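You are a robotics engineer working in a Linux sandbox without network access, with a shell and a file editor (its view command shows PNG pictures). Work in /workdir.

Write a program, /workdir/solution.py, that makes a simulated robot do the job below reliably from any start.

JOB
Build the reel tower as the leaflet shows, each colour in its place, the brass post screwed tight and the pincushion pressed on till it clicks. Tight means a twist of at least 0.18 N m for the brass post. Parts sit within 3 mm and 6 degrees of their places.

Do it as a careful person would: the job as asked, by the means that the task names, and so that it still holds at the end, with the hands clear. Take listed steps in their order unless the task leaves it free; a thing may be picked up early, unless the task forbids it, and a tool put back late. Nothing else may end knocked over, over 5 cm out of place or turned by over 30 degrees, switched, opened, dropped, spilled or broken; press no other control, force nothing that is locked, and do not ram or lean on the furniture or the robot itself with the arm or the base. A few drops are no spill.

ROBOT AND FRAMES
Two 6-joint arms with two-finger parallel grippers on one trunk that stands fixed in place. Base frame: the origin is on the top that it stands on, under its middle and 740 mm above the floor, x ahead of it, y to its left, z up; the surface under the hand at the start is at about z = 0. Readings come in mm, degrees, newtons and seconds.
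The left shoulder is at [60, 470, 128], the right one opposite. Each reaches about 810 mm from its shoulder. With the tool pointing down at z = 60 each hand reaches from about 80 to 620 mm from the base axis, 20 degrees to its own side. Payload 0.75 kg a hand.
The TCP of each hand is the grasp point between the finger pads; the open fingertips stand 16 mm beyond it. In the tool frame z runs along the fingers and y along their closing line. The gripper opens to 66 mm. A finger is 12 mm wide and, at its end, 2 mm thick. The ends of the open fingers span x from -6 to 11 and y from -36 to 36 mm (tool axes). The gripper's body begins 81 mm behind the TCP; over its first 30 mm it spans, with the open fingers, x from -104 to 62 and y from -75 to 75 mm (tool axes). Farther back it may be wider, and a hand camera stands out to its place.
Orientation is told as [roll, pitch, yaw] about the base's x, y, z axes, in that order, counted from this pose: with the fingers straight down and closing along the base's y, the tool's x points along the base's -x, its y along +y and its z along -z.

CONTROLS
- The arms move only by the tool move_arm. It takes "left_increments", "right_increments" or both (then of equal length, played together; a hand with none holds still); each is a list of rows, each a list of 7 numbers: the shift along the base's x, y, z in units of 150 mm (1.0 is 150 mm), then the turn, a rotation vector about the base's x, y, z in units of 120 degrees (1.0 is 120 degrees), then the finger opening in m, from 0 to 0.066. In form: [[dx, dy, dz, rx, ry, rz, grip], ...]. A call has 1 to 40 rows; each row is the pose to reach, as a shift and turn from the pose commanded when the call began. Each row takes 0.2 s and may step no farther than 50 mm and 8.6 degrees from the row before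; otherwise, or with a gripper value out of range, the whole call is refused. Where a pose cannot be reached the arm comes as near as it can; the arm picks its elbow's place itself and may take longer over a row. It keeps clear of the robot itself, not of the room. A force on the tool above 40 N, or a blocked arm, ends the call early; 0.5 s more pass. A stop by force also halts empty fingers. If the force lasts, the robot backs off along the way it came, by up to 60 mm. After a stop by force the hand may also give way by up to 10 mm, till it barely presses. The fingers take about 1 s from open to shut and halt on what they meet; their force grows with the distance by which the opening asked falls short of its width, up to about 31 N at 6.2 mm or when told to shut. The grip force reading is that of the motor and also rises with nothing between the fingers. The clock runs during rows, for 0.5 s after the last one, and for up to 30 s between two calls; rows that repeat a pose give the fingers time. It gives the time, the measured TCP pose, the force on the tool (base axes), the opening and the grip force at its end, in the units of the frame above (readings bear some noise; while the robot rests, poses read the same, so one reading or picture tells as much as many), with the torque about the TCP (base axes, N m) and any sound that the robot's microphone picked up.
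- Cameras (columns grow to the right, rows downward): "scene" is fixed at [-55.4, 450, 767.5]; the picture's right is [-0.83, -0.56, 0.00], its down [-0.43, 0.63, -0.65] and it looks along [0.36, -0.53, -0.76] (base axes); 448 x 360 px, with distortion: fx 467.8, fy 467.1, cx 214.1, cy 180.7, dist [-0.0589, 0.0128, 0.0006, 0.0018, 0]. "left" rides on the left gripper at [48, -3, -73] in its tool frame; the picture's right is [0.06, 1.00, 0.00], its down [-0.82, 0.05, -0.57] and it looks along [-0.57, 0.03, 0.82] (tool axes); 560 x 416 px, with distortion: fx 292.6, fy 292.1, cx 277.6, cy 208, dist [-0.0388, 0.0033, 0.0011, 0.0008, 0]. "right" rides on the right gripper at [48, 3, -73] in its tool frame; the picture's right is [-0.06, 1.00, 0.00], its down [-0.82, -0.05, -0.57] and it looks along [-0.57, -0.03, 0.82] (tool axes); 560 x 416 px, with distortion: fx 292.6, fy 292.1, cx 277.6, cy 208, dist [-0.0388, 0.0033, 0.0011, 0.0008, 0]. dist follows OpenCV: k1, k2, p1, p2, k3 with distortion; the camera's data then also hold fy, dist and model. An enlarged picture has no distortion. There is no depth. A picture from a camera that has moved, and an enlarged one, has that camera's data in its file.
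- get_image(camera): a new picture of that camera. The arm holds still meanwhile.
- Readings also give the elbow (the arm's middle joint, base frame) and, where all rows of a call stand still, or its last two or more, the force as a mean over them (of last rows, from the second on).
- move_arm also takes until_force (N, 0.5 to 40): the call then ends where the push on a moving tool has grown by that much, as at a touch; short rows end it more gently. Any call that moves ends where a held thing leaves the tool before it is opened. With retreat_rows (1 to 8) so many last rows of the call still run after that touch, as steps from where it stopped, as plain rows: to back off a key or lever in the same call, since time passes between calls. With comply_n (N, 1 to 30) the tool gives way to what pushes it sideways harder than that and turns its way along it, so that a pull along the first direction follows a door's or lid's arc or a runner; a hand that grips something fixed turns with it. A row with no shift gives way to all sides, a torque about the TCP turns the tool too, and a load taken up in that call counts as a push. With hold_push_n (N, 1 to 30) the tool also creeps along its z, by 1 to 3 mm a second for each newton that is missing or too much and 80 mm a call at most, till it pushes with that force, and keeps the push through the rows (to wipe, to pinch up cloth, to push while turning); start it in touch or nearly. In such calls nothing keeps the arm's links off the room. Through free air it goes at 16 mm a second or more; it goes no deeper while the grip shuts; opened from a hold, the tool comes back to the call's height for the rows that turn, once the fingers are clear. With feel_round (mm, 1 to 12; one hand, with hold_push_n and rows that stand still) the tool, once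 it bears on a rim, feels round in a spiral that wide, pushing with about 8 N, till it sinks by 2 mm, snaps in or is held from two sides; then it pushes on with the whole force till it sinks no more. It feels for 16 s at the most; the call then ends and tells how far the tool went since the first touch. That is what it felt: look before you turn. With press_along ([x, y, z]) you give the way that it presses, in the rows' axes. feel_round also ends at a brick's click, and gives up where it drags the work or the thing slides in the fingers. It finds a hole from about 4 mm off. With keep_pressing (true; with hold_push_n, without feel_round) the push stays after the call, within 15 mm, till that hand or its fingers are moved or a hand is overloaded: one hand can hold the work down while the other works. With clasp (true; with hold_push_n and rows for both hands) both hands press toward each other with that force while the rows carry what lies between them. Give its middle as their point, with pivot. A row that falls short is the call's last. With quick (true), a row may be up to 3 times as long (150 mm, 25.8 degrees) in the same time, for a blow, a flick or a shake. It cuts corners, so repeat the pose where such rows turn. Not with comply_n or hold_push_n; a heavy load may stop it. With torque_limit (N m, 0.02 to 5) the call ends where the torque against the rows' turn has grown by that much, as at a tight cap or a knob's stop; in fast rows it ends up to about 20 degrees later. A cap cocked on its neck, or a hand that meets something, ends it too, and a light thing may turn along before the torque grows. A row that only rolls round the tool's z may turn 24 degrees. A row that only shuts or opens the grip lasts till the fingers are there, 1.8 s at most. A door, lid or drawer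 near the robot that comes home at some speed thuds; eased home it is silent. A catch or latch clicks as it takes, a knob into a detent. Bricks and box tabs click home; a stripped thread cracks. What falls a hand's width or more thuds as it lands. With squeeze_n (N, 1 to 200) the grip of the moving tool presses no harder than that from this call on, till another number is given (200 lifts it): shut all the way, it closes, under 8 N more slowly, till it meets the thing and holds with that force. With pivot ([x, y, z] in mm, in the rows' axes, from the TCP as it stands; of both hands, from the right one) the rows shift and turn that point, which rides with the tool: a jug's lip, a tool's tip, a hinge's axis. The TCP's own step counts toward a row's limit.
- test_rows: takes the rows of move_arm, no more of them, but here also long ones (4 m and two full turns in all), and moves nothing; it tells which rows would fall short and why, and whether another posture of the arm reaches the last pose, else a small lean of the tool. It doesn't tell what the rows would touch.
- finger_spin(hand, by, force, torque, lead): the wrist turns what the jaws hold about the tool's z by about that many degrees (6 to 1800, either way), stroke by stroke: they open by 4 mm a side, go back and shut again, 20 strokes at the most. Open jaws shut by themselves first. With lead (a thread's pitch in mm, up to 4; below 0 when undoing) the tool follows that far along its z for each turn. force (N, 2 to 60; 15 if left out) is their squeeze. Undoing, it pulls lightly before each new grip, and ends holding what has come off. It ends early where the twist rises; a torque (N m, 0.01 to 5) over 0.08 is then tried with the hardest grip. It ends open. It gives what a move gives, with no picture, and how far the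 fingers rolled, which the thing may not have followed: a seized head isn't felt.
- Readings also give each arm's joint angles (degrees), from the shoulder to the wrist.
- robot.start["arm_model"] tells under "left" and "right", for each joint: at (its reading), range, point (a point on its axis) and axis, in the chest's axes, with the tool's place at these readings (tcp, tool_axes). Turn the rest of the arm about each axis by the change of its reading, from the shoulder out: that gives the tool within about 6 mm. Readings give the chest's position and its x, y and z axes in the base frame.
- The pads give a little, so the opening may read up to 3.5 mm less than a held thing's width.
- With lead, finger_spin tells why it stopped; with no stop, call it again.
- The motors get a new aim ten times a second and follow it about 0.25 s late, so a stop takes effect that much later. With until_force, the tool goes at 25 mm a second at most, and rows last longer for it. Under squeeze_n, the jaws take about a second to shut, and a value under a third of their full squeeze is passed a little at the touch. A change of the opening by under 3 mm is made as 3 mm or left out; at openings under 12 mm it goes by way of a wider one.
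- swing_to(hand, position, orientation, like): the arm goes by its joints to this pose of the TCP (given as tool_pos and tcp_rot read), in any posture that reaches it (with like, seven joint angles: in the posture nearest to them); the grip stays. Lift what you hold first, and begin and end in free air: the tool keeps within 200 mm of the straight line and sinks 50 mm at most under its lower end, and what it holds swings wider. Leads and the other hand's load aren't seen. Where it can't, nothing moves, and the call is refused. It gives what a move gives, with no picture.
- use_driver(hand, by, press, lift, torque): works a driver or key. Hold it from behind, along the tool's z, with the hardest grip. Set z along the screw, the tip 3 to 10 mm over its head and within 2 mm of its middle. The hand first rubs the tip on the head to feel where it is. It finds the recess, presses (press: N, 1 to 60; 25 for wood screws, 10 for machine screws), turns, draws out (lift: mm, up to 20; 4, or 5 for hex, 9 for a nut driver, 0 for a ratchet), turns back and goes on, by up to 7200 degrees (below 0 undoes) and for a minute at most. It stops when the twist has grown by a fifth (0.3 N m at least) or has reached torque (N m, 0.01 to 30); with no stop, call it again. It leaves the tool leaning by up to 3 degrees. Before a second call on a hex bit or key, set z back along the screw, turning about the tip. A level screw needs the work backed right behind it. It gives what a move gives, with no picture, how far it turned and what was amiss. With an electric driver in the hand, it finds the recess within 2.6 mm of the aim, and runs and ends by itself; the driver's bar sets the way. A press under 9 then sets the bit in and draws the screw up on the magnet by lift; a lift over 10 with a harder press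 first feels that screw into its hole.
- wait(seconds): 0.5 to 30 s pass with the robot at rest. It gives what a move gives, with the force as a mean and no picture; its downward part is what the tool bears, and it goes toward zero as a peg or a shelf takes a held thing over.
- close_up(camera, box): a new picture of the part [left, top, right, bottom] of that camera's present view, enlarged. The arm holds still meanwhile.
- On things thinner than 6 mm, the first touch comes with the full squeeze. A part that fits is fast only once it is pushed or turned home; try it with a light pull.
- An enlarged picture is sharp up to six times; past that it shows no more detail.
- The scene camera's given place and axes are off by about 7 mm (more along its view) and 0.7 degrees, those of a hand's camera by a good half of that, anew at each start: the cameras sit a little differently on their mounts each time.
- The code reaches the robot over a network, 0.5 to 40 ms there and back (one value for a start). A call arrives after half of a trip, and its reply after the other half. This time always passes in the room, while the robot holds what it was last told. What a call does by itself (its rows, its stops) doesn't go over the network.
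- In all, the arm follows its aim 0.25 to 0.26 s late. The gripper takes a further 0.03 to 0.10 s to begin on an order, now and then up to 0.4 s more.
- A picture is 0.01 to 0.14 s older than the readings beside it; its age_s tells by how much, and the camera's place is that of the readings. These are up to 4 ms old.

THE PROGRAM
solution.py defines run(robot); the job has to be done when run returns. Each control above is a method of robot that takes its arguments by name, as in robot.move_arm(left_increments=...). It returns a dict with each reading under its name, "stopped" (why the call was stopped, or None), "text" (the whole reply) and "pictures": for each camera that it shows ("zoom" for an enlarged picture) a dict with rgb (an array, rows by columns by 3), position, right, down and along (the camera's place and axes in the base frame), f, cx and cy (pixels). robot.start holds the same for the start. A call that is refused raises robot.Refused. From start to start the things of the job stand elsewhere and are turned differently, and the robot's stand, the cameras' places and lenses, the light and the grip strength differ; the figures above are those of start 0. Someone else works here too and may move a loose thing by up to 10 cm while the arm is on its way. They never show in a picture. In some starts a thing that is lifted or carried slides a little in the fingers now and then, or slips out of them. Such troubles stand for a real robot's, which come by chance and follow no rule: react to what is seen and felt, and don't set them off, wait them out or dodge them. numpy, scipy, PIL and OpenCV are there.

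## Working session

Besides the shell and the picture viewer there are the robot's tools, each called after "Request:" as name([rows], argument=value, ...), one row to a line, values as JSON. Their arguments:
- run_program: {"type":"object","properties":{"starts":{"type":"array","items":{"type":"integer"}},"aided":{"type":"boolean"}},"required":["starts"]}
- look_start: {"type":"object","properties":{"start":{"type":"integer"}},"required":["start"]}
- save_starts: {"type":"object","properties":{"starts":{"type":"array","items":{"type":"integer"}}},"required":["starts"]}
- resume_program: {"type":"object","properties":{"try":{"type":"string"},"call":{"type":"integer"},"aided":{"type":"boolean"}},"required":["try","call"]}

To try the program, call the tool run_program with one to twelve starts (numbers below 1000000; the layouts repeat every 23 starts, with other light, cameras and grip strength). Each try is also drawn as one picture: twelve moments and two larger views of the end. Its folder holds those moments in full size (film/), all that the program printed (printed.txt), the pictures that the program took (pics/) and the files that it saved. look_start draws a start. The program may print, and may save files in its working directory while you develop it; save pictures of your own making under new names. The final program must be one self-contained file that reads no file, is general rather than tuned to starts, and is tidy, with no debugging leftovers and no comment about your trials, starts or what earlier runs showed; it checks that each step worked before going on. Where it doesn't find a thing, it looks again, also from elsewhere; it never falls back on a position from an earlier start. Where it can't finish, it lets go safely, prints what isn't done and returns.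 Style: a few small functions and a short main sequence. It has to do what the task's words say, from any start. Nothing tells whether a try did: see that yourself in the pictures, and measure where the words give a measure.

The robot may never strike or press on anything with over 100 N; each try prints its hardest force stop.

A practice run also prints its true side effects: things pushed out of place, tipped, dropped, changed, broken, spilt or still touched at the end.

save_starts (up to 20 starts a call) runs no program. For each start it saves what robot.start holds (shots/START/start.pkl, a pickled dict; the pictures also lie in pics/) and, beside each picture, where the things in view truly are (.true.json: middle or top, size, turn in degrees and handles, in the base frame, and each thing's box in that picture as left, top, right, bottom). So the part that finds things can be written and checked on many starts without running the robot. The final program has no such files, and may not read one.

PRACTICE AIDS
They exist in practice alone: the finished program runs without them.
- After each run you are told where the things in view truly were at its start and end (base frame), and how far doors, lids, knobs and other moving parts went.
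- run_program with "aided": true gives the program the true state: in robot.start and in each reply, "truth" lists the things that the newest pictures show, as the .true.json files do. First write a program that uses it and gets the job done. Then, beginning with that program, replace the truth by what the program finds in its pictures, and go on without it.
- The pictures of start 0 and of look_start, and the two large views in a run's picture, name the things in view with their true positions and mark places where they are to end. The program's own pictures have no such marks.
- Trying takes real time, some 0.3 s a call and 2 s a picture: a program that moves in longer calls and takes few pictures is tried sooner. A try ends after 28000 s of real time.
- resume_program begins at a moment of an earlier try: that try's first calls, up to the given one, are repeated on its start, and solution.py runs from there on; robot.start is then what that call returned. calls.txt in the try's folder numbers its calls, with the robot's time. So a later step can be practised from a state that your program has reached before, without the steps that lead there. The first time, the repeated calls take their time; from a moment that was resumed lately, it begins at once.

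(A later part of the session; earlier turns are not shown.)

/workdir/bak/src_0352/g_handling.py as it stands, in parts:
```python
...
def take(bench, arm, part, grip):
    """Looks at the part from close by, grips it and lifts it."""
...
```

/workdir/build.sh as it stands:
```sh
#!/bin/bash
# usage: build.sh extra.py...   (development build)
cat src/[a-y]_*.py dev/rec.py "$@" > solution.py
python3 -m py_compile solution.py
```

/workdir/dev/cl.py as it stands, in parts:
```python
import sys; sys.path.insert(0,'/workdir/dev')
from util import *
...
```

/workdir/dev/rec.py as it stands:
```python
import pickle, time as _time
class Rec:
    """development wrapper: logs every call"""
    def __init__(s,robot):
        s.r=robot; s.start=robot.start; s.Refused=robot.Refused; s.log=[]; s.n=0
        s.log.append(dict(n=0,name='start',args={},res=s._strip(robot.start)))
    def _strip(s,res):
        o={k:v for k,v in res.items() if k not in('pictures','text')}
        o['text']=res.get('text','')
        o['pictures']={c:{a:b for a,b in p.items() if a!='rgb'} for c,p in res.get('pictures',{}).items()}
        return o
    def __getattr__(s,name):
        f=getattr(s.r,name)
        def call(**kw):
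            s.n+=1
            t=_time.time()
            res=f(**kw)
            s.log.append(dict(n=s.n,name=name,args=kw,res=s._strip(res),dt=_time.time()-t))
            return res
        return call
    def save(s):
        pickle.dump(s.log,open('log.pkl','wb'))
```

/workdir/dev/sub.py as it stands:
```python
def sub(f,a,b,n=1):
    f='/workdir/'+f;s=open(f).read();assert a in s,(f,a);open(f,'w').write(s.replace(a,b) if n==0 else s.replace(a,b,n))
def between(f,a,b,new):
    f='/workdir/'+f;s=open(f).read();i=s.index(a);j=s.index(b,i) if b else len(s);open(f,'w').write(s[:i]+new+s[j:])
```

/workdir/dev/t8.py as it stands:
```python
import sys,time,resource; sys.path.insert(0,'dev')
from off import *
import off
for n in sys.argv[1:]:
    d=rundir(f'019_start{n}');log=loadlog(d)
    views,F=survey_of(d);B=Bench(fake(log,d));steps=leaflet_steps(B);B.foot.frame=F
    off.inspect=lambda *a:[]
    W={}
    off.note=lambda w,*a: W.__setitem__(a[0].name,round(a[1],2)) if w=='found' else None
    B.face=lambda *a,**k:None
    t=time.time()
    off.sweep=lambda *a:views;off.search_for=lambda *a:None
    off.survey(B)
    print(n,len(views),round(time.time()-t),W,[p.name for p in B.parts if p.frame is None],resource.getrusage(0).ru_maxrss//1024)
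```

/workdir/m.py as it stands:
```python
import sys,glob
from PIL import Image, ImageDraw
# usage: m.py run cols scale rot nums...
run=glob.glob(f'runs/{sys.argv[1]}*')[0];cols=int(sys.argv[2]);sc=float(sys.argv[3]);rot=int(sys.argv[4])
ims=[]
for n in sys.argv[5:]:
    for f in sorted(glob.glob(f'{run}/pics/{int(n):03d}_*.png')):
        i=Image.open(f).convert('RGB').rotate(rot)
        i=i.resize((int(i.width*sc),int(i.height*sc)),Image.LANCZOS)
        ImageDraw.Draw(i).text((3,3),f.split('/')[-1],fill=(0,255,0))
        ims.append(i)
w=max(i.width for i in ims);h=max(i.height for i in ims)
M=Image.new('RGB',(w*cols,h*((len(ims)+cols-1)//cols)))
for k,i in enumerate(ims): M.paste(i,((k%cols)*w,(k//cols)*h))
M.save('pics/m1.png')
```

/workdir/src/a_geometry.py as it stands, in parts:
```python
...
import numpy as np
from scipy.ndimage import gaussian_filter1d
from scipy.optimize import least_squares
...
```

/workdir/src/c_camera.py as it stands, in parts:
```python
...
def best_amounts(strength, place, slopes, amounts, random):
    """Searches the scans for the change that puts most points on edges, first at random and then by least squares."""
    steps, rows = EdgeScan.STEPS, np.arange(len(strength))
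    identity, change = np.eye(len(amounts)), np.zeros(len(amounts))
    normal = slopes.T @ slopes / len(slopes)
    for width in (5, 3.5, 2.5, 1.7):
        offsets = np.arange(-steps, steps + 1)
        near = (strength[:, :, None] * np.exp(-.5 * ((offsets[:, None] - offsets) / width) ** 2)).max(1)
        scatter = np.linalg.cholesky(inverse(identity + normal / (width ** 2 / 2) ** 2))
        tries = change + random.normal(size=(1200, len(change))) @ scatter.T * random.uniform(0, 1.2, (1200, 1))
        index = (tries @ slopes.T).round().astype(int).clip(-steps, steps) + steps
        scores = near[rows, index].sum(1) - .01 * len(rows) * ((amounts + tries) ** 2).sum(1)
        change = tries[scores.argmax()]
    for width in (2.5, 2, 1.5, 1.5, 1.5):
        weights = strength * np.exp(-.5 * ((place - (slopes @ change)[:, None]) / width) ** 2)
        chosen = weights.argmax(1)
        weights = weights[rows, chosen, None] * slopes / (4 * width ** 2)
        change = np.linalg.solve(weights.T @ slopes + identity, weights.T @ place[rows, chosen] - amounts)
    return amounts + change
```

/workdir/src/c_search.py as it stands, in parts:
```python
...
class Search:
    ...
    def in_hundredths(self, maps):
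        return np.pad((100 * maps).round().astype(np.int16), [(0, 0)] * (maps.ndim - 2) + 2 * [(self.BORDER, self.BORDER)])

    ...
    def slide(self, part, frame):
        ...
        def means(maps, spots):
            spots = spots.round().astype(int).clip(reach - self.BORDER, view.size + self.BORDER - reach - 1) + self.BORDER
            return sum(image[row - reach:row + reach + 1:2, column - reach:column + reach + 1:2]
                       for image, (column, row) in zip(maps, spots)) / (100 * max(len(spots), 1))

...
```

```bash
cd /workdir && cat > /tmp/e.py <<'E'
import sys; sys.path.insert(0,'/workdir/dev')
from sub import *
f='src/c_search.py'
sub(f,"round().astype(np.int16)","round().astype(np.int8)")
sub(f,'''            return sum(image[row - reach:row + reach + 1:2, column - reach:column + reach + 1:2]
                       for image, (column, row) in zip(maps, spots)) / (100 * max(len(spots), 1))''','''            return sum((image[row - reach:row + reach + 1:2, column - reach:column + reach + 1:2]
                        for image, (column, row) in zip(maps, spots)), np.int16(0)) / (100 * max(len(spots), 1))''')
f='src/c_camera.py'
sub(f,'''        near = (strength[:, :, None] * np.exp(-.5 * ((offsets[:, None] - offsets) / width) ** 2)).max(1)
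''','''        near = grey_dilation(np.log(strength + 1e-9), structure=[-.5 * (offsets / width) ** 2], mode="constant", cval=-20)
        near = np.exp(near).astype(np.float32)
''')
sub(f,"        offsets = np.arange(-steps, steps + 1)\n","        offsets = np.arange(-round(3 * width), round(3 * width) + 1)\n")
sub(f,"index = (tries @ slopes.T).round().astype(int).clip(-steps, steps) + steps\n        scores = near[rows, index].sum(1)","index = np.float32(tries) @ np.float32(slopes.T)\n        index = (index.clip(-steps, steps) + (steps + .5)).astype(np.int32) + np.int32(rows * near.shape[1])\n        scores = near.take(index).sum(1)")
sub('src/a_geometry.py',"import gaussian_filter1d","import gaussian_filter1d, grey_dilation")
E
python3 /tmp/e.py; OMP_NUM_THREADS=1 python3 /tmp/m.py;  OMP_NUM_THREADS=1 python3 dev/t8.py 13 2 | sed 's/np.float64//g'
```

```text
0 ['10988', '3288', '7700']
import ['105620', '52748', '52872']
log ['107660', '54788', '52872']
views ['159268', '98544', '52872']
search ['281868', '213592', '56904']
guess ['281868', '213652', '57580']
0.7887854911678089
merit ['281868', '222904', '58312']
13 16 33 {'block': (0.83), 'peg rack': (0.63), 'tier': (0.79), 'brass post': (0.7), 'red reel': (0.62), 'purple reel': (0.62), 'yellow reel': (0.6), 'pincushion': (0.6), 'green reel': (0.57), 'orange reel': (0.49), 'white reel': (0.4), 'pink reel': (0.4), 'blue reel': (0.37), 'column': (0.47)} [] 294
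2 15 31 {'block': (0.83), 'peg rack': (0.63), 'pincushion': (0.73), 'tier': (0.7), 'purple reel': (0.66), 'orange reel': (0.65), 'red reel': (0.63), 'white reel': (0.63), 'blue reel': (0.62), 'brass post': (0.56), 'yellow reel': (0.54), 'green reel': (0.52), 'pink reel': (0.41), 'column': (0.54)} [] 294
```

```bash
cd /workdir && ./build.sh dev/common.py && cp -r src bak/src_022
```

```text
(no output)
```

Request:
run_program(starts=[1,3,4,5,8,10,11,12,13,14,15,20])

```text
start 1: the program ran to its end; ended at 686 s after 403 calls; force stops 0; side effects: none; picture: runs/022_start1/film.png
truly, at the start (base frame, mm): reel peg middle [255.0, 300.0, 40.0], turned -90.0 degrees; silk reel middle [495.0, -46.0, 31.0], turned -34.0 degrees; reel peg middle [255.0, 252.0, 40.0], turned -90.0 degrees; silk reel middle [275.0, -458.0, 13.0], turned -177.0 degrees; reel peg middle [255.0, 204.0, 40.0], turned -90.0 degrees; silk reel middle [450.0, -296.0, 31.0], turned 123.0 degrees; reel peg middle [255.0, 156.0, 40.0], turned -90.0 degrees; silk reel middle [240.0, 122.0, 31.0], turned 64.0 degrees; reel peg middle [310.0, 300.0, 40.0], turned -90.0 degrees; silk reel middle [192.0, -406.0, 31.0], turned 66.0 degrees; reel peg middle [310.0, 252.0, 40.0], turned -90.0 degrees; silk reel middle [315.0, -286.0, 31.0], turned -90.0 degrees; reel peg middle [310.0, 204.0, 40.0], turned -90.0 degrees; silk reel middle [243.0, -276.0, 31.0], turned -23.0 degrees; reel peg middle [310.0, 156.0, 40.0], turned -90.0 degrees; silk reel middle [299.0, 100.0, 31.0], turned -38.0 degrees
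truly, at the end (base frame, mm): reel peg middle [255.0, 300.0, 40.0], turned -90.0 degrees; silk reel middle [246.0, 19.0, 55.0], turned -10.0 degrees; reel peg middle [255.0, 252.0, 40.0], turned -90.0 degrees; silk reel middle [320.0, 43.0, 55.0], turned 120.0 degrees; silk reel middle [367.0, -21.0, 55.0], turned 167.0 degrees; silk reel middle [320.0, -84.0, 55.0], turned 65.0 degrees; reel peg middle [310.0, 300.0, 40.0], turned -90.0 degrees; silk reel middle [246.0, -59.0, 55.0], turned 142.0 degrees; reel peg middle [320.0, 43.0, 50.0], turned -101.0 degrees; silk reel middle [315.0, -286.0, 31.0], turned -90.0 degrees; reel peg middle [367.0, -20.0, 50.0], turned -76.0 degrees; silk reel middle [243.0, -276.0, 31.0], turned -23.0 degrees; silk reel middle [299.0, 100.0, 31.0], turned -38.0 degrees; tower column middle [300.0, -20.0, 78.0], turned 151.0 degrees; upper tier middle [296.0, -29.0, 115.0], turned 151.0 degrees; brass post middle [422.0, 24.0, 22.0], turned -40.0 degrees
Trying again: the red reel is not where it was.
Trying again: no hand can get at the brass post.
Trying again: no hand can get at the brass post.
Trying again: no hand can get at the brass post.
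Trying again: no hand can get at the brass post.
Trying again: no hand can get at the brass post.
Trying again: no hand can get at the brass post.
Trying again: no hand can get at the brass post.
Trying again: no hand can get at the brass post.
Trying again: no hand can get at the brass post.
Stopping: the brass post cannot be fitted.
Not fitted: brass post, peg for the white reel, peg for the pink reel, peg for the purple reel, white reel, pink reel, purple reel, pincushion.

start 3: the program ran to its end; ended at 1863 s after 1231 calls; force stops 0; side effects: none; picture: runs/022_start3/film.png
truly, at the start (base frame, mm): reel peg middle [255.0, 200.0, 40.0], turned -90.0 degrees; silk reel middle [283.0, -2.0, 31.0], turned 54.0 degrees; reel peg middle [255.0, 152.0, 40.0], turned -90.0 degrees; silk reel middle [271.0, -468.0, 31.0], turned -40.0 degrees; reel peg middle [255.0, 104.0, 40.0], turned -90.0 degrees; silk reel middle [321.0, -466.0, 31.0], turned 8.0 degrees; reel peg middle [255.0, 56.0, 40.0], turned -90.0 degrees; silk reel middle [183.0, -433.0, 31.0], turned 136.0 degrees; reel peg middle [310.0, 200.0, 40.0], turned -90.0 degrees; silk reel middle [197.0, -362.0, 31.0], turned 87.0 degrees; reel peg middle [310.0, 152.0, 40.0], turned -90.0 degrees; silk reel middle [387.0, -479.0, 31.0], turned 6.0 degrees; reel peg middle [310.0, 104.0, 40.0], turned -90.0 degrees; silk reel middle [210.0, -238.0, 31.0], turned -74.0 degrees; reel peg middle [310.0, 56.0, 40.0], turned -90.0 degrees; silk reel middle [431.0, -71.0, 31.0], turned 143.0 degrees
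truly, at the end (base frame, mm): reel peg middle [283.0, -87.0, 142.0], turned 137.0 degrees; silk reel middle [246.0, -81.0, 55.0], turned 39.0 degrees; reel peg middle [286.0, -143.0, 150.0], turned -110.0 degrees; silk reel middle [321.0, -57.0, 55.0], turned 20.0 degrees; silk reel middle [366.0, -120.0, 55.0], turned 54.0 degrees; silk reel middle [321.0, -183.0, 55.0], turned -150.0 degrees; reel peg middle [337.0, -121.0, 142.0], turned -20.0 degrees; silk reel middle [245.0, -158.0, 55.0], turned 101.0 degrees; reel peg middle [321.0, -56.0, 50.0], turned -91.0 degrees; silk reel middle [387.0, -479.0, 31.0], turned 6.0 degrees; reel peg middle [367.0, -120.0, 50.0], turned -123.0 degrees; silk reel middle [210.0, -238.0, 31.0], turned -74.0 degrees; reel peg middle [321.0, -183.0, 50.0], turned -94.0 degrees; silk reel middle [431.0, -71.0, 31.0], turned 143.0 degrees; tower column middle [300.0, -120.0, 78.0], turned 149.0 degrees; upper tier middle [295.0, -128.0, 115.0], turned 148.0 degrees
Trying again: the peg for the orange reel is not where it was.
Trying again: the peg for the orange reel is not where it was.
Trying again: the brass post is not seen where it was put.
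Trying again: the peg for the white reel is not seen where it was put.
Trying again: the peg for the purple reel is not where it was.
Trying again: the peg for the white reel is not to be found.
Trying again: the peg for the purple reel sits badly in the fingers.
Trying again: no hand can get at the peg for the white reel.
Trying again: no hand can get at the peg for the white reel.
Trying again: no hand can get at the peg for the white reel.
Trying again: no hand can get at the peg for the white reel.
Trying again: no hand can get at the peg for the white reel.
Trying again: no hand can get at the peg for the white reel.
Trying again: no hand can get at the peg for the white reel.
Stopping: the peg for the white reel cannot be fitted.
Not fitted: peg for the white reel, white reel, pink reel, purple reel, pincushion.

start 4: the program ran to its end; ended at 1400 s after 1342 calls; force stops 0; side effects: none; picture: runs/022_start4/film.png
truly, at the start (base frame, mm): reel peg middle [255.0, 200.0, 40.0], turned -90.0 degrees; silk reel middle [413.0, -125.0, 31.0], turned 11.0 degrees; reel peg middle [255.0, 152.0, 40.0], turned -90.0 degrees; silk reel middle [199.0, -507.0, 31.0], turned 136.0 degrees; reel peg middle [255.0, 104.0, 40.0], turned -90.0 degrees; silk reel middle [350.0, -461.0, 31.0], turned -135.0 degrees; reel peg middle [255.0, 56.0, 40.0], turned -90.0 degrees; silk reel middle [127.0, -289.0, 22.0], turned 135.0 degrees; reel peg middle [310.0, 200.0, 40.0], turned -90.0 degrees; silk reel middle [243.0, -363.0, 31.0], turned -162.0 degrees; reel peg middle [310.0, 152.0, 40.0], turned -90.0 degrees; silk reel middle [295.0, -489.0, 31.0], turned 168.0 degrees; reel peg middle [310.0, 104.0, 40.0], turned -90.0 degrees;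 silk reel middle [195.0, -272.0, 31.0], turned 54.0 degrees; reel peg middle [310.0, 56.0, 40.0], turned -90.0 degrees; silk reel middle [310.0, 18.0, 31.0], turned 146.0 degrees
truly, at the end (base frame, mm): reel peg middle [255.0, 55.0, 40.0], turned 1.0 degrees; silk reel middle [245.0, -82.0, 55.0], turned 71.0 degrees; reel peg middle [281.0, -152.0, 142.0], turned -95.0 degrees; silk reel middle [322.0, -57.0, 55.0], turned 150.0 degrees; silk reel middle [367.0, -121.0, 55.0], turned -90.0 degrees; silk reel middle [320.0, -185.0, 55.0], turned 120.0 degrees; reel peg middle [338.0, -121.0, 142.0], turned -27.0 degrees; silk reel middle [246.0, -160.0, 55.0], turned -134.0 degrees; reel peg middle [321.0, -57.0, 50.0], turned -86.0 degrees; silk reel middle [295.0, -489.0, 31.0], turned 168.0 degrees; reel peg middle [367.0, -121.0, 50.0], turned -120.0 degrees; silk reel middle [195.0, -272.0, 31.0], turned 54.0 degrees; reel peg middle [321.0, -185.0, 50.0], turned -122.0 degrees; silk reel middle [310.0, 18.0, 31.0], turned 146.0 degrees; tower column middle [300.0, -120.0, 78.0], turned -90.0 degrees; upper tier middle [296.0, -112.0, 115.0], turned 29.0 degrees
Trying again: the brass post is not seen where it was put.
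Trying again: the peg for the purple reel does not go in.
Trying again: the peg for the purple reel does not go in.
Trying again: the peg for the purple reel does not go in.
Trying again: the peg for the purple reel does not go in.
Trying again: the peg for the purple reel does not go in.
Trying again: the peg for the purple reel does not go in.
Trying again: the peg for the purple reel does not go in.
Trying again: the peg for the purple reel does not go in.
Trying again: the peg for the purple reel does not go in.
Stopping: the peg for the purple reel cannot be fitted.
Not fitted: peg for the purple reel, white reel, pink reel, purple reel, pincushion.

start 5: the program ran to its end; ended at 889 s after 691 calls; force stops 0; side effects: none; picture: runs/022_start5/film.png
truly, at the start (base frame, mm): reel peg middle [255.0, 200.0, 40.0], turned -90.0 degrees; silk reel middle [427.0, -233.0, 31.0], turned 34.0 degrees; reel peg middle [255.0, 152.0, 40.0], turned -90.0 degrees; reel peg middle [255.0, 104.0, 40.0], turned -90.0 degrees; silk reel middle [372.0, -546.0, 13.0], turned 2.0 degrees; reel peg middle [255.0, 56.0, 40.0], turned -90.0 degrees; silk reel middle [161.0, -323.0, 22.0], turned 165.0 degrees; reel peg middle [310.0, 200.0, 40.0], turned -90.0 degrees; silk reel middle [136.0, -232.0, 13.0], turned -85.0 degrees; reel peg middle [310.0, 152.0, 40.0], turned -90.0 degrees; silk reel middle [403.0, -429.0, 31.0], turned -159.0 degrees; reel peg middle [310.0, 104.0, 40.0], turned -90.0 degrees; silk reel middle [259.0, -502.0, 31.0], turned -178.0 degrees; reel peg middle [310.0, 56.0, 40.0], turned -90.0 degrees; silk reel middle [490.0, -247.0, 31.0], turned -16.0 degrees; tower column middle [445.0, 30.0, 67.0], turned 130.0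 degrees
truly, at the end (base frame, mm): reel peg middle [283.0, -87.0, 142.0], turned -108.0 degrees; silk reel middle [247.0, -80.0, 55.0], turned 64.0 degrees; reel peg middle [280.0, -151.0, 142.0], turned -112.0 degrees; silk reel middle [321.0, -57.0, 55.0], turned 134.0 degrees; silk reel middle [368.0, -120.0, 55.0], turned 14.0 degrees; reel peg middle [246.0, -159.0, 50.0], turned -101.0 degrees; silk reel middle [321.0, -184.0, 55.0], turned 150.0 degrees; reel peg middle [337.0, -121.0, 142.0], turned -19.0 degrees; silk reel middle [245.0, -158.0, 55.0], turned -15.0 degrees; reel peg middle [321.0, -56.0, 50.0], turned -89.0 degrees; silk reel middle [283.0, -87.0, 144.0], turned -44.0 degrees; reel peg middle [367.0, -120.0, 50.0], turned -101.0 degrees; silk reel middle [337.0, -121.0, 144.0], turned -165.0 degrees; silk reel middle [280.0, -151.0, 144.0], turned 10.0 degrees; tower column middle [300.0, -120.0, 78.0], turned 148.0 degrees; upper tier middle [295.0, -128.0, 115.0], turned 147.0 degrees
Trying again: the pincushion does not click.
Trying again: the pincushion does not click.
Trying again: the pincushion does not click.
The tower is built.

start 8: the program ran to its end; ended at 2444 s after 1499 calls; force stops 0; side effects: none; picture: runs/022_start8/film.png
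truly, at the start (base frame, mm): reel peg middle [255.0, 200.0, 40.0], turned -90.0 degrees; silk reel middle [457.0, -153.0, 31.0], turned 124.0 degrees; reel peg middle [255.0, 152.0, 40.0], turned -90.0 degrees; silk reel middle [270.0, -463.0, 31.0], turned 11.0 degrees; reel peg middle [255.0, 104.0, 40.0], turned -90.0 degrees; silk reel middle [362.0, -504.0, 31.0], turned -26.0 degrees; reel peg middle [255.0, 56.0, 40.0], turned -90.0 degrees; silk reel middle [249.0, -364.0, 31.0], turned 39.0 degrees; reel peg middle [310.0, 200.0, 40.0], turned -90.0 degrees; silk reel middle [186.0, -214.0, 31.0], turned 81.0 degrees; reel peg middle [310.0, 152.0, 40.0], turned -90.0 degrees; silk reel middle [407.0, -369.0, 31.0], turned -10.0 degrees; reel peg middle [310.0, 104.0, 40.0], turned -90.0 degrees; silk reel middle [200.0, -366.0, 31.0], turned -64.0 degrees; reel peg middle [310.0, 56.0, 40.0], turned -90.0 degrees; silk reel middle [408.0, -247.0, 31.0], turned -59.0 degrees
truly, at the end (base frame, mm): silk reel middle [246.0, -80.0, 55.0], turned 155.0 degrees; reel peg middle [280.0, -151.0, 142.0], turned -104.0 degrees; silk reel middle [321.0, -56.0, 55.0], turned 73.0 degrees; silk reel middle [367.0, -120.0, 55.0], turned 20.0 degrees; reel peg middle [246.0, -159.0, 50.0], turned -102.0 degrees; silk reel middle [321.0, -183.0, 55.0], turned 54.0 degrees; reel peg middle [337.0, -122.0, 142.0], turned -18.0 degrees; silk reel middle [246.0, -159.0, 55.0], turned 81.0 degrees; reel peg middle [280.0, -108.0, 126.0], turned -1.0 degrees; silk reel middle [407.0, -369.0, 31.0], turned -10.0 degrees; reel peg middle [367.0, -120.0, 50.0], turned -104.0 degrees; silk reel middle [200.0, -366.0, 31.0], turned -64.0 degrees; reel peg middle [321.0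, -183.0, 50.0], turned -103.0 degrees; silk reel middle [408.0, -247.0, 31.0], turned -59.0 degrees; tower column middle [300.0, -120.0, 78.0], turned 29.0 degrees; upper tier middle [309.0, -120.0, 115.0], turned -93.0 degrees
Trying again: the peg for the orange reel is not where it was.
Trying again: the column is not where it was.
Trying again: the peg for the purple reel is not seen where it was put.
Trying again: the peg for the purple reel is not to be found.
Trying again: the peg for the purple reel is not to be found.
Trying again: the peg for the purple reel is not where it was.
Trying again: no hand can get at the peg for the purple reel.
Trying again: no hand can get at the peg for the purple reel.
Trying again: no hand can get at the peg for the purple reel.
Trying again: no hand can get at the peg for the purple reel.
Trying again: no hand can get at the peg for the purple reel.
Stopping: the peg for the purple reel cannot be fitted.
Not fitted: peg for the purple reel, white reel, pink reel, purple reel, pincushion.

start 10: the program ran to its end; ended at 1008 s after 808 calls; force stops 0; side effects: none; picture: runs/022_start10/film.png
truly, at the start (base frame, mm): reel peg middle [255.0, 200.0, 40.0], turned -90.0 degrees; silk reel middle [474.0, -81.0, 31.0], turned -29.0 degrees; reel peg middle [255.0, 152.0, 40.0], turned -90.0 degrees; reel peg middle [255.0, 104.0, 40.0], turned -90.0 degrees; silk reel middle [401.0, -407.0, 31.0], turned -115.0 degrees; reel peg middle [255.0, 56.0, 40.0], turned -90.0 degrees; silk reel middle [232.0, -351.0, 31.0], turned 25.0 degrees; reel peg middle [310.0, 200.0, 40.0], turned -90.0 degrees; silk reel middle [243.0, -245.0, 31.0], turned -142.0 degrees; reel peg middle [310.0, 152.0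, 40.0], turned -90.0 degrees; silk reel middle [364.0, -351.0, 31.0], turned 126.0 degrees; reel peg middle [310.0, 104.0, 40.0], turned -90.0 degrees; silk reel middle [143.0, -201.0, 22.0], turned -51.0 degrees; reel peg middle [310.0, 56.0, 40.0], turned -90.0 degrees; silk reel middle [416.0, -123.0, 31.0], turned -87.0 degrees; tower column middle [492.0, 104.0, 67.0], turned -16.0 degrees
truly, at the end (base frame, mm): reel peg middle [282.0, -87.0, 142.0], turned -110.0 degrees; silk reel middle [245.0, -80.0, 55.0], turned -14.0 degrees; silk reel middle [321.0, -55.0, 55.0], turned 10.0 degrees; silk reel middle [368.0, -119.0, 55.0], turned -86.0 degrees; reel peg middle [245.0, -159.0, 50.0], turned -105.0 degrees; silk reel middle [321.0, -184.0, 55.0], turned 26.0 degrees; reel peg middle [337.0, -120.0, 142.0], turned -20.0 degrees; silk reel middle [246.0, -159.0, 55.0], turned -128.0 degrees; reel peg middle [321.0, -56.0, 50.0], turned -94.0 degrees; silk reel middle [283.0, -87.0, 144.0], turned -131.0 degrees; reel peg middle [367.0, -119.0, 50.0], turned -124.0 degrees; silk reel middle [337.0, -120.0, 144.0], turned 41.0 degrees; silk reel middle [282.0, -151.0, 144.0], turned -179.0 degrees; tower column middle [300.0, -120.0, 78.0], turned -90.0 degrees; upper tier middle [295.0, -128.0, 115.0], turned 149.0 degrees; brass post middle [300.0, -120.0, 152.0], turned -45.0 degrees
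Trying again: the peg for the orange reel is not where it was.
Trying again: the pincushion does not go in.
Trying again: the pincushion does not click.
The tower is built.

start 11: the program ran to its end; ended at 1173 s after 921 calls; force stops 0; side effects: none; picture: runs/022_start11/film.png
truly, at the start (base frame, mm): reel peg middle [255.0, 300.0, 40.0], turned -90.0 degrees; silk reel middle [495.0, -139.0, 31.0], turned 44.0 degrees; reel peg middle [255.0, 252.0, 40.0], turned -90.0 degrees; silk reel middle [181.0, -107.0, 31.0], turned -22.0 degrees; reel peg middle [255.0, 204.0, 40.0], turned -90.0 degrees; silk reel middle [369.0, -438.0, 13.0], turned 177.0 degrees; reel peg middle [255.0, 156.0, 40.0], turned -90.0 degrees; silk reel middle [235.0, -288.0, 31.0], turned -14.0 degrees; reel peg middle [310.0, 300.0, 40.0], turned -90.0 degrees; silk reel middle [186.0, -369.0, 31.0], turned -82.0 degrees; reel peg middle [310.0, 252.0, 40.0], turned -90.0 degrees; silk reel middle [397.0, -330.0, 31.0], turned 91.0 degrees; reel peg middle [310.0, 204.0, 40.0], turned -90.0 degrees; silk reel middle [213.0, -216.0, 31.0], turned 33.0 degrees; reel peg middle [310.0, 156.0, 40.0], turned -90.0 degrees; silk reel middle [317.0, 119.0, 31.0], turned -75.0 degrees
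truly, at the end (base frame, mm): reel peg middle [282.0, 13.0, 142.0], turned -103.0 degrees; silk reel middle [245.0, 21.0, 55.0], turned -30.0 degrees; silk reel middle [320.0, 44.0, 55.0], turned -8.0 degrees; silk reel middle [367.0, -20.0, 55.0], turned 92.0 degrees; silk reel middle [320.0, -83.0, 55.0], turned 2.0 degrees; reel peg middle [336.0, -21.0, 142.0], turned -29.0 degrees; silk reel middle [246.0, -59.0, 55.0], turned -52.0 degrees; silk reel middle [283.0, 13.0, 144.0], turned 179.0 degrees; reel peg middle [367.0, -20.0, 50.0], turned -91.0 degrees; silk reel middle [336.0, -22.0, 144.0], turned -28.0 degrees; reel peg middle [320.0, -84.0, 50.0], turned -74.0 degrees; silk reel middle [281.0, -51.0, 144.0], turned -137.0 degrees; tower column middle [300.0, -20.0, 78.0], turned 149.0 degrees; upper tier middle [309.0, -20.0, 115.0], turned -92.0 degrees; brass post middle [300.0, -20.0, 152.0], turned -87.0 degrees; tower pincushion middle [300.0, -20.0, 190.0], turned 36.0 degrees
Trying again: the peg for the white reel sits badly in the fingers.
Trying again: the peg for the pink reel is not seen where it was put.
Trying again: the peg for the white reel is not home.
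Trying again: the peg for the pink reel does not go in.
The tower is built.

start 12: the program ran to its end; ended at 2876 s after 1771 calls; force stops 1, the hardest at 40 N; side effects: none; picture: runs/022_start12/film.png
truly, at the start (base frame, mm): reel peg middle [255.0, 200.0, 40.0], turned -90.0 degrees; silk reel middle [315.0, -328.0, 31.0], turned -90.0 degrees; reel peg middle [255.0, 152.0, 40.0], turned -90.0 degrees; reel peg middle [255.0, 104.0, 40.0], turned -90.0 degrees; silk reel middle [369.0, -382.0, 31.0], turned -115.0 degrees; reel peg middle [255.0, 56.0, 40.0], turned -90.0 degrees; silk reel middle [248.0, -249.0, 31.0], turned -54.0 degrees; reel peg middle [310.0, 200.0, 40.0], turned -90.0 degrees; silk reel middle [207.0, -349.0, 31.0], turned 98.0 degrees; reel peg middle [310.0, 152.0, 40.0], turned -90.0 degrees; silk reel middle [467.0, -405.0, 31.0], turned -107.0 degrees; reel peg middle [310.0, 104.0, 40.0], turned -90.0 degrees; silk reel middle [184.0, -408.0, 31.0], turned 8.0 degrees; reel peg middle [310.0, 56.0, 40.0], turned -90.0 degrees; silk reel middle [432.0, -133.0, 31.0], turned 149.0 degrees; tower column middle [494.0, 13.0, 67.0], turned -146.0 degrees
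truly, at the end (base frame, mm): reel peg middle [283.0, -87.0, 142.0], turned -93.0 degrees; silk reel middle [246.0, -79.0, 55.0], turned -61.0 degrees; reel peg middle [313.0, -146.0, 126.0], turned 119.0 degrees; silk reel middle [321.0, -55.0, 55.0], turned -145.0 degrees; reel peg middle [246.0, -80.0, 50.0], turned -91.0 degrees; silk reel middle [367.0, -119.0, 55.0], turned -87.0 degrees; silk reel middle [321.0, -183.0, 55.0], turned -56.0 degrees; reel peg middle [338.0, -120.0, 142.0], turned -17.0 degrees; silk reel middle [246.0, -159.0, 55.0], turned 111.0 degrees; reel peg middle [321.0, -56.0, 50.0], turned -91.0 degrees; silk reel middle [467.0, -405.0, 31.0], turned -107.0 degrees; reel peg middle [367.0, -119.0, 50.0], turned -101.0 degrees; silk reel middle [184.0, -408.0, 31.0], turned 8.0 degrees; silk reel middle [432.0, -133.0, 31.0], turned 149.0 degrees; tower column middle [300.0, -120.0, 78.0], turned -90.0 degrees; upper tier middle [296.0, -111.0, 115.0], turned 29.0 degrees
Trying again: the peg for the blue reel is not home.
Trying again: the peg for the orange reel is not where it was.
Trying again: the peg for the white reel is not seen where it was put.
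Trying again: the peg for the white reel is not to be found.
Trying again: the peg for the white reel is not to be found.
Trying again: the peg for the white reel is not to be found.
Trying again: the peg for the white reel is not to be found.
Trying again: the peg for the white reel is not to be found.
Trying again: the peg for the white reel is not to be found.
Trying again: the peg for the white reel is not to be found.
Trying again: the right arm was stopped: stopped in row 10 (right hand): the force on the tool passed its limit at 40 N (the readings are from after the stop); the commanded pose is now the measured one.
Stopping: the peg for the white reel cannot be fitted.
Not fitted: peg for the white reel, white reel, pink reel, purple reel, pincushion.

start 13: the program ran to its end; ended at 900 s after 665 calls; force stops 0; side effects: none; picture: runs/022_start13/film.png
truly, at the start (base frame, mm): reel peg middle [255.0, 200.0, 40.0], turned -90.0 degrees; silk reel middle [492.0, -145.0, 31.0], turned -63.0 degrees; reel peg middle [255.0, 152.0, 40.0], turned -90.0 degrees; silk reel middle [221.0, -503.0, 31.0], turned 82.0 degrees; silk reel middle [206.0, -400.0, 31.0], turned -107.0 degrees; reel peg middle [310.0, 200.0, 40.0], turned -90.0 degrees; silk reel middle [193.0, -266.0, 31.0], turned -12.0 degrees; reel peg middle [310.0, 152.0, 40.0], turned -90.0 degrees; silk reel middle [358.0, -441.0, 31.0], turned 155.0 degrees; reel peg middle [310.0, 104.0, 40.0], turned -90.0 degrees; silk reel middle [162.0, -124.0, 22.0], turned 5.0 degrees; reel peg middle [310.0, 56.0, 40.0], turned -90.0 degrees; silk reel middle [461.0, -339.0, 31.0], turned 97.0 degrees; tower column middle [423.0, -261.0, 67.0], turned 104.0 degrees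; upper tier middle [413.0, 224.0, 16.0], turned -28.0 degrees; brass post middle [468.0, -45.0, 22.0], turned 139.0 degrees
truly, at the end (base frame, mm): reel peg middle [283.0, -87.0, 142.0], turned -95.0 degrees; silk reel middle [246.0, -81.0, 55.0], turned -114.0 degrees; reel peg middle [281.0, -151.0, 142.0], turned -100.0 degrees; silk reel middle [322.0, -56.0, 55.0], turned 157.0 degrees; silk reel middle [367.0, -120.0, 55.0], turned -2.0 degrees; reel peg middle [246.0, -159.0, 50.0], turned -86.0 degrees; silk reel middle [321.0, -184.0, 55.0], turned -93.0 degrees; reel peg middle [337.0, -120.0, 142.0], turned -19.0 degrees; silk reel middle [245.0, -159.0, 55.0], turned -12.0 degrees; reel peg middle [321.0, -56.0, 50.0], turned -75.0 degrees; silk reel middle [284.0, -87.0, 144.0], turned -87.0 degrees; reel peg middle [367.0, -120.0, 50.0], turned -121.0 degrees; silk reel middle [337.0, -120.0, 144.0], turned 106.0 degrees; reel peg middle [321.0, -183.0, 50.0], turned -106.0 degrees; silk reel middle [281.0, -150.0, 144.0], turned 138.0 degrees; tower column middle [300.0, -120.0, 78.0], turned 149.0 degrees
Trying again: the brass post is not seen where it was put.
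Trying again: the pincushion does not click.
The tower is built.

start 14: the program ran to its end; ended at 927 s after 719 calls; force stops 0; side effects: none; picture: runs/022_start14/film.png
truly, at the start (base frame, mm): reel peg middle [255.0, 200.0, 40.0], turned -90.0 degrees; silk reel middle [366.0, -296.0, 31.0], turned -24.0 degrees; reel peg middle [255.0, 152.0, 40.0], turned -90.0 degrees; silk reel middle [227.0, -461.0, 31.0], turned 78.0 degrees; reel peg middle [255.0, 104.0, 40.0], turned -90.0 degrees; silk reel middle [317.0, -495.0, 31.0], turned -143.0 degrees; reel peg middle [255.0, 56.0, 40.0], turned -90.0 degrees; silk reel middle [32.0, -176.0, 22.0], turned -145.0 degrees; reel peg middle [310.0, 200.0, 40.0], turned -90.0 degrees; silk reel middle [223.0, -243.0, 31.0], turned 109.0 degrees; reel peg middle [310.0, 152.0, 40.0], turned -90.0 degrees; silk reel middle [385.0, -363.0, 31.0], turned 73.0 degrees; reel peg middle [310.0, 104.0, 40.0], turned -90.0 degrees; silk reel middle [209.0, -309.0, 31.0], turned 50.0 degrees; reel peg middle [310.0, 56.0, 40.0], turned -90.0 degrees; silk reel middle [436.0, -74.0, 31.0], turned 28.0 degrees
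truly, at the end (base frame, mm): reel peg middle [281.0, -88.0, 142.0], turned -122.0 degrees; silk reel middle [245.0, -79.0, 55.0], turned 7.0 degrees; reel peg middle [282.0, -152.0, 142.0], turned -122.0 degrees; silk reel middle [320.0, -55.0, 55.0], turned 139.0 degrees; silk reel middle [367.0, -119.0, 55.0], turned -97.0 degrees; silk reel middle [321.0, -183.0, 55.0], turned 171.0 degrees; reel peg middle [337.0, -120.0, 142.0], turned -14.0 degrees; silk reel middle [246.0, -159.0, 55.0], turned 124.0 degrees; reel peg middle [321.0, -56.0, 50.0], turned -87.0 degrees; silk reel middle [281.0, -87.0, 144.0], turned 177.0 degrees; reel peg middle [367.0, -120.0, 50.0], turned -123.0 degrees; silk reel middle [336.0, -120.0, 144.0], turned 4.0 degrees; silk reel middle [282.0, -151.0, 144.0], turned 57.0 degrees; tower column middle [300.0, -120.0, 78.0], turned 150.0 degrees; upper tier middle [309.0, -120.0, 115.0], turned -90.0 degrees; brass post middle [300.0, -120.0, 152.0], turned 105.0 degrees
Trying again: the brass post is not seen where it was put.
Trying again: the pincushion does not click.
The tower is built.

start 15: the program ran to its end; ended at 1268 s after 1098 calls; force stops 0; side effects: none; picture: runs/022_start15/film.png
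truly, at the start (base frame, mm): reel peg middle [255.0, 250.0, 40.0], turned -90.0 degrees; silk reel middle [444.0, -66.0, 31.0], turned -13.0 degrees; reel peg middle [255.0, 202.0, 40.0], turned -90.0 degrees; silk reel middle [134.0, -283.0, 13.0], turned -98.0 degrees; reel peg middle [255.0, 154.0, 40.0], turned -90.0 degrees; silk reel middle [363.0, -430.0, 31.0], turned 42.0 degrees; reel peg middle [255.0, 106.0, 40.0], turned -90.0 degrees; reel peg middle [310.0, 250.0, 40.0], turned -90.0 degrees; reel peg middle [310.0, 202.0, 40.0], turned -90.0 degrees; silk reel middle [454.0, -353.0, 31.0], turned -102.0 degrees; reel peg middle [310.0, 154.0, 40.0], turned -90.0 degrees; silk reel middle [130.0, -215.0, 13.0], turned -97.0 degrees; reel peg middle [310.0, 106.0, 40.0], turned -90.0 degrees; silk reel middle [474.0, -190.0, 31.0], turned 4.0 degrees; tower column middle [454.0, -3.0, 67.0], turned 44.0 degrees; upper tier middle [418.0, 259.0, 16.0], turned -155.0 degrees
truly, at the end (base frame, mm): reel peg middle [284.0, -37.0, 142.0], turned -112.0 degrees; silk reel middle [245.0, -31.0, 55.0], turned -13.0 degrees; reel peg middle [280.0, -101.0, 142.0], turned -89.0 degrees; reel peg middle [246.0, -31.0, 50.0], turned -101.0 degrees; silk reel middle [367.0, -70.0, 55.0], turned 87.0 degrees; silk reel middle [322.0, -134.0, 55.0], turned 23.0 degrees; reel peg middle [337.0, -72.0, 142.0], turned -67.0 degrees; silk reel middle [245.0, -109.0, 55.0], turned -165.0 degrees; silk reel middle [284.0, -37.0, 144.0], turned 1.0 degrees; reel peg middle [367.0, -70.0, 50.0], turned -164.0 degrees; silk reel middle [336.0, -72.0, 144.0], turned 43.0 degrees; reel peg middle [321.0, -134.0, 50.0], turned -101.0 degrees; silk reel middle [281.0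, -100.0, 144.0], turned 13.0 degrees; tower column middle [300.0, -70.0, 78.0], turned 28.0 degrees; upper tier middle [295.0, -78.0, 115.0], turned 147.0 degrees; brass post middle [300.0, -70.0, 152.0], turned -66.0 degrees
Trying again: the right arm was stopped: stopped in row 4 (right hand): the held thing left the tool; the commanded pose is now the measured one.
Trying again: the peg for the pink reel does not go in.
Trying again: the pincushion does not go in.
Trying again: the pincushion does not go in.
Trying again: the pincushion is not home.
Trying again: the pincushion does not click.
Trying again: the pincushion does not click.
Trying again: the pincushion does not click.
Trying again: the pincushion does not click.
Trying again: the pincushion does not click.
Trying again: the pincushion does not click.
Stopping: the pincushion cannot be fitted.
Not fitted: pincushion.

start 20: the program ran to its end; ended at 975 s after 710 calls; force stops 0; side effects: none; picture: runs/022_start20/film.png
truly, at the start (base frame, mm): reel peg middle [255.0, 200.0, 40.0], turned -90.0 degrees; silk reel middle [347.0, -270.0, 31.0], turned 75.0 degrees; reel peg middle [255.0, 152.0, 40.0], turned -90.0 degrees; silk reel middle [212.0, -509.0, 31.0], turned 134.0 degrees; reel peg middle [255.0, 104.0, 40.0], turned -90.0 degrees; silk reel middle [409.0, -355.0, 31.0], turned -64.0 degrees; reel peg middle [255.0, 56.0, 40.0], turned -90.0 degrees; silk reel middle [195.0, -297.0, 31.0], turned -167.0 degrees; reel peg middle [310.0, 200.0, 40.0], turned -90.0 degrees; silk reel middle [229.0, -411.0, 31.0], turned -179.0 degrees; reel peg middle [310.0, 152.0, 40.0], turned -90.0 degrees; silk reel middle [365.0, -440.0, 31.0], turned 149.0 degrees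; reel peg middle [310.0, 104.0, 40.0], turned -90.0 degrees; silk reel middle [141.0, -32.0, 13.0], turned 93.0 degrees; reel peg middle [310.0, 56.0, 40.0], turned -90.0 degrees; silk reel middle [454.0, -142.0, 31.0], turned 168.0 degrees
truly, at the end (base frame, mm): reel peg middle [282.0, -87.0, 142.0], turned -110.0 degrees; silk reel middle [246.0, -80.0, 55.0], turned 90.0 degrees; silk reel middle [321.0, -55.0, 55.0], turned -149.0 degrees; reel peg middle [246.0, -80.0, 50.0], turned -101.0 degrees; silk reel middle [366.0, -121.0, 55.0], turned -31.0 degrees; silk reel middle [321.0, -184.0, 55.0], turned 179.0 degrees; reel peg middle [337.0, -121.0, 142.0], turned -21.0 degrees; silk reel middle [245.0, -158.0, 55.0], turned -134.0 degrees; silk reel middle [282.0, -88.0, 144.0], turned -107.0 degrees; reel peg middle [367.0, -120.0, 50.0], turned -125.0 degrees; silk reel middle [337.0, -121.0, 144.0], turned -168.0 degrees; reel peg middle [321.0, -184.0, 50.0], turned -103.0 degrees; silk reel middle [281.0, -150.0, 144.0], turned -167.0 degrees; tower column middle [300.0, -120.0, 78.0], turned 29.0 degrees; upper tier middle [295.0, -128.0, 115.0], turned 149.0 degrees; brass post middle [300.0, -120.0, 152.0], turned -51.0 degrees
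Trying again: the peg for the orange reel is not where it was.
Trying again: the blue reel is not where it was.
The tower is built.
```

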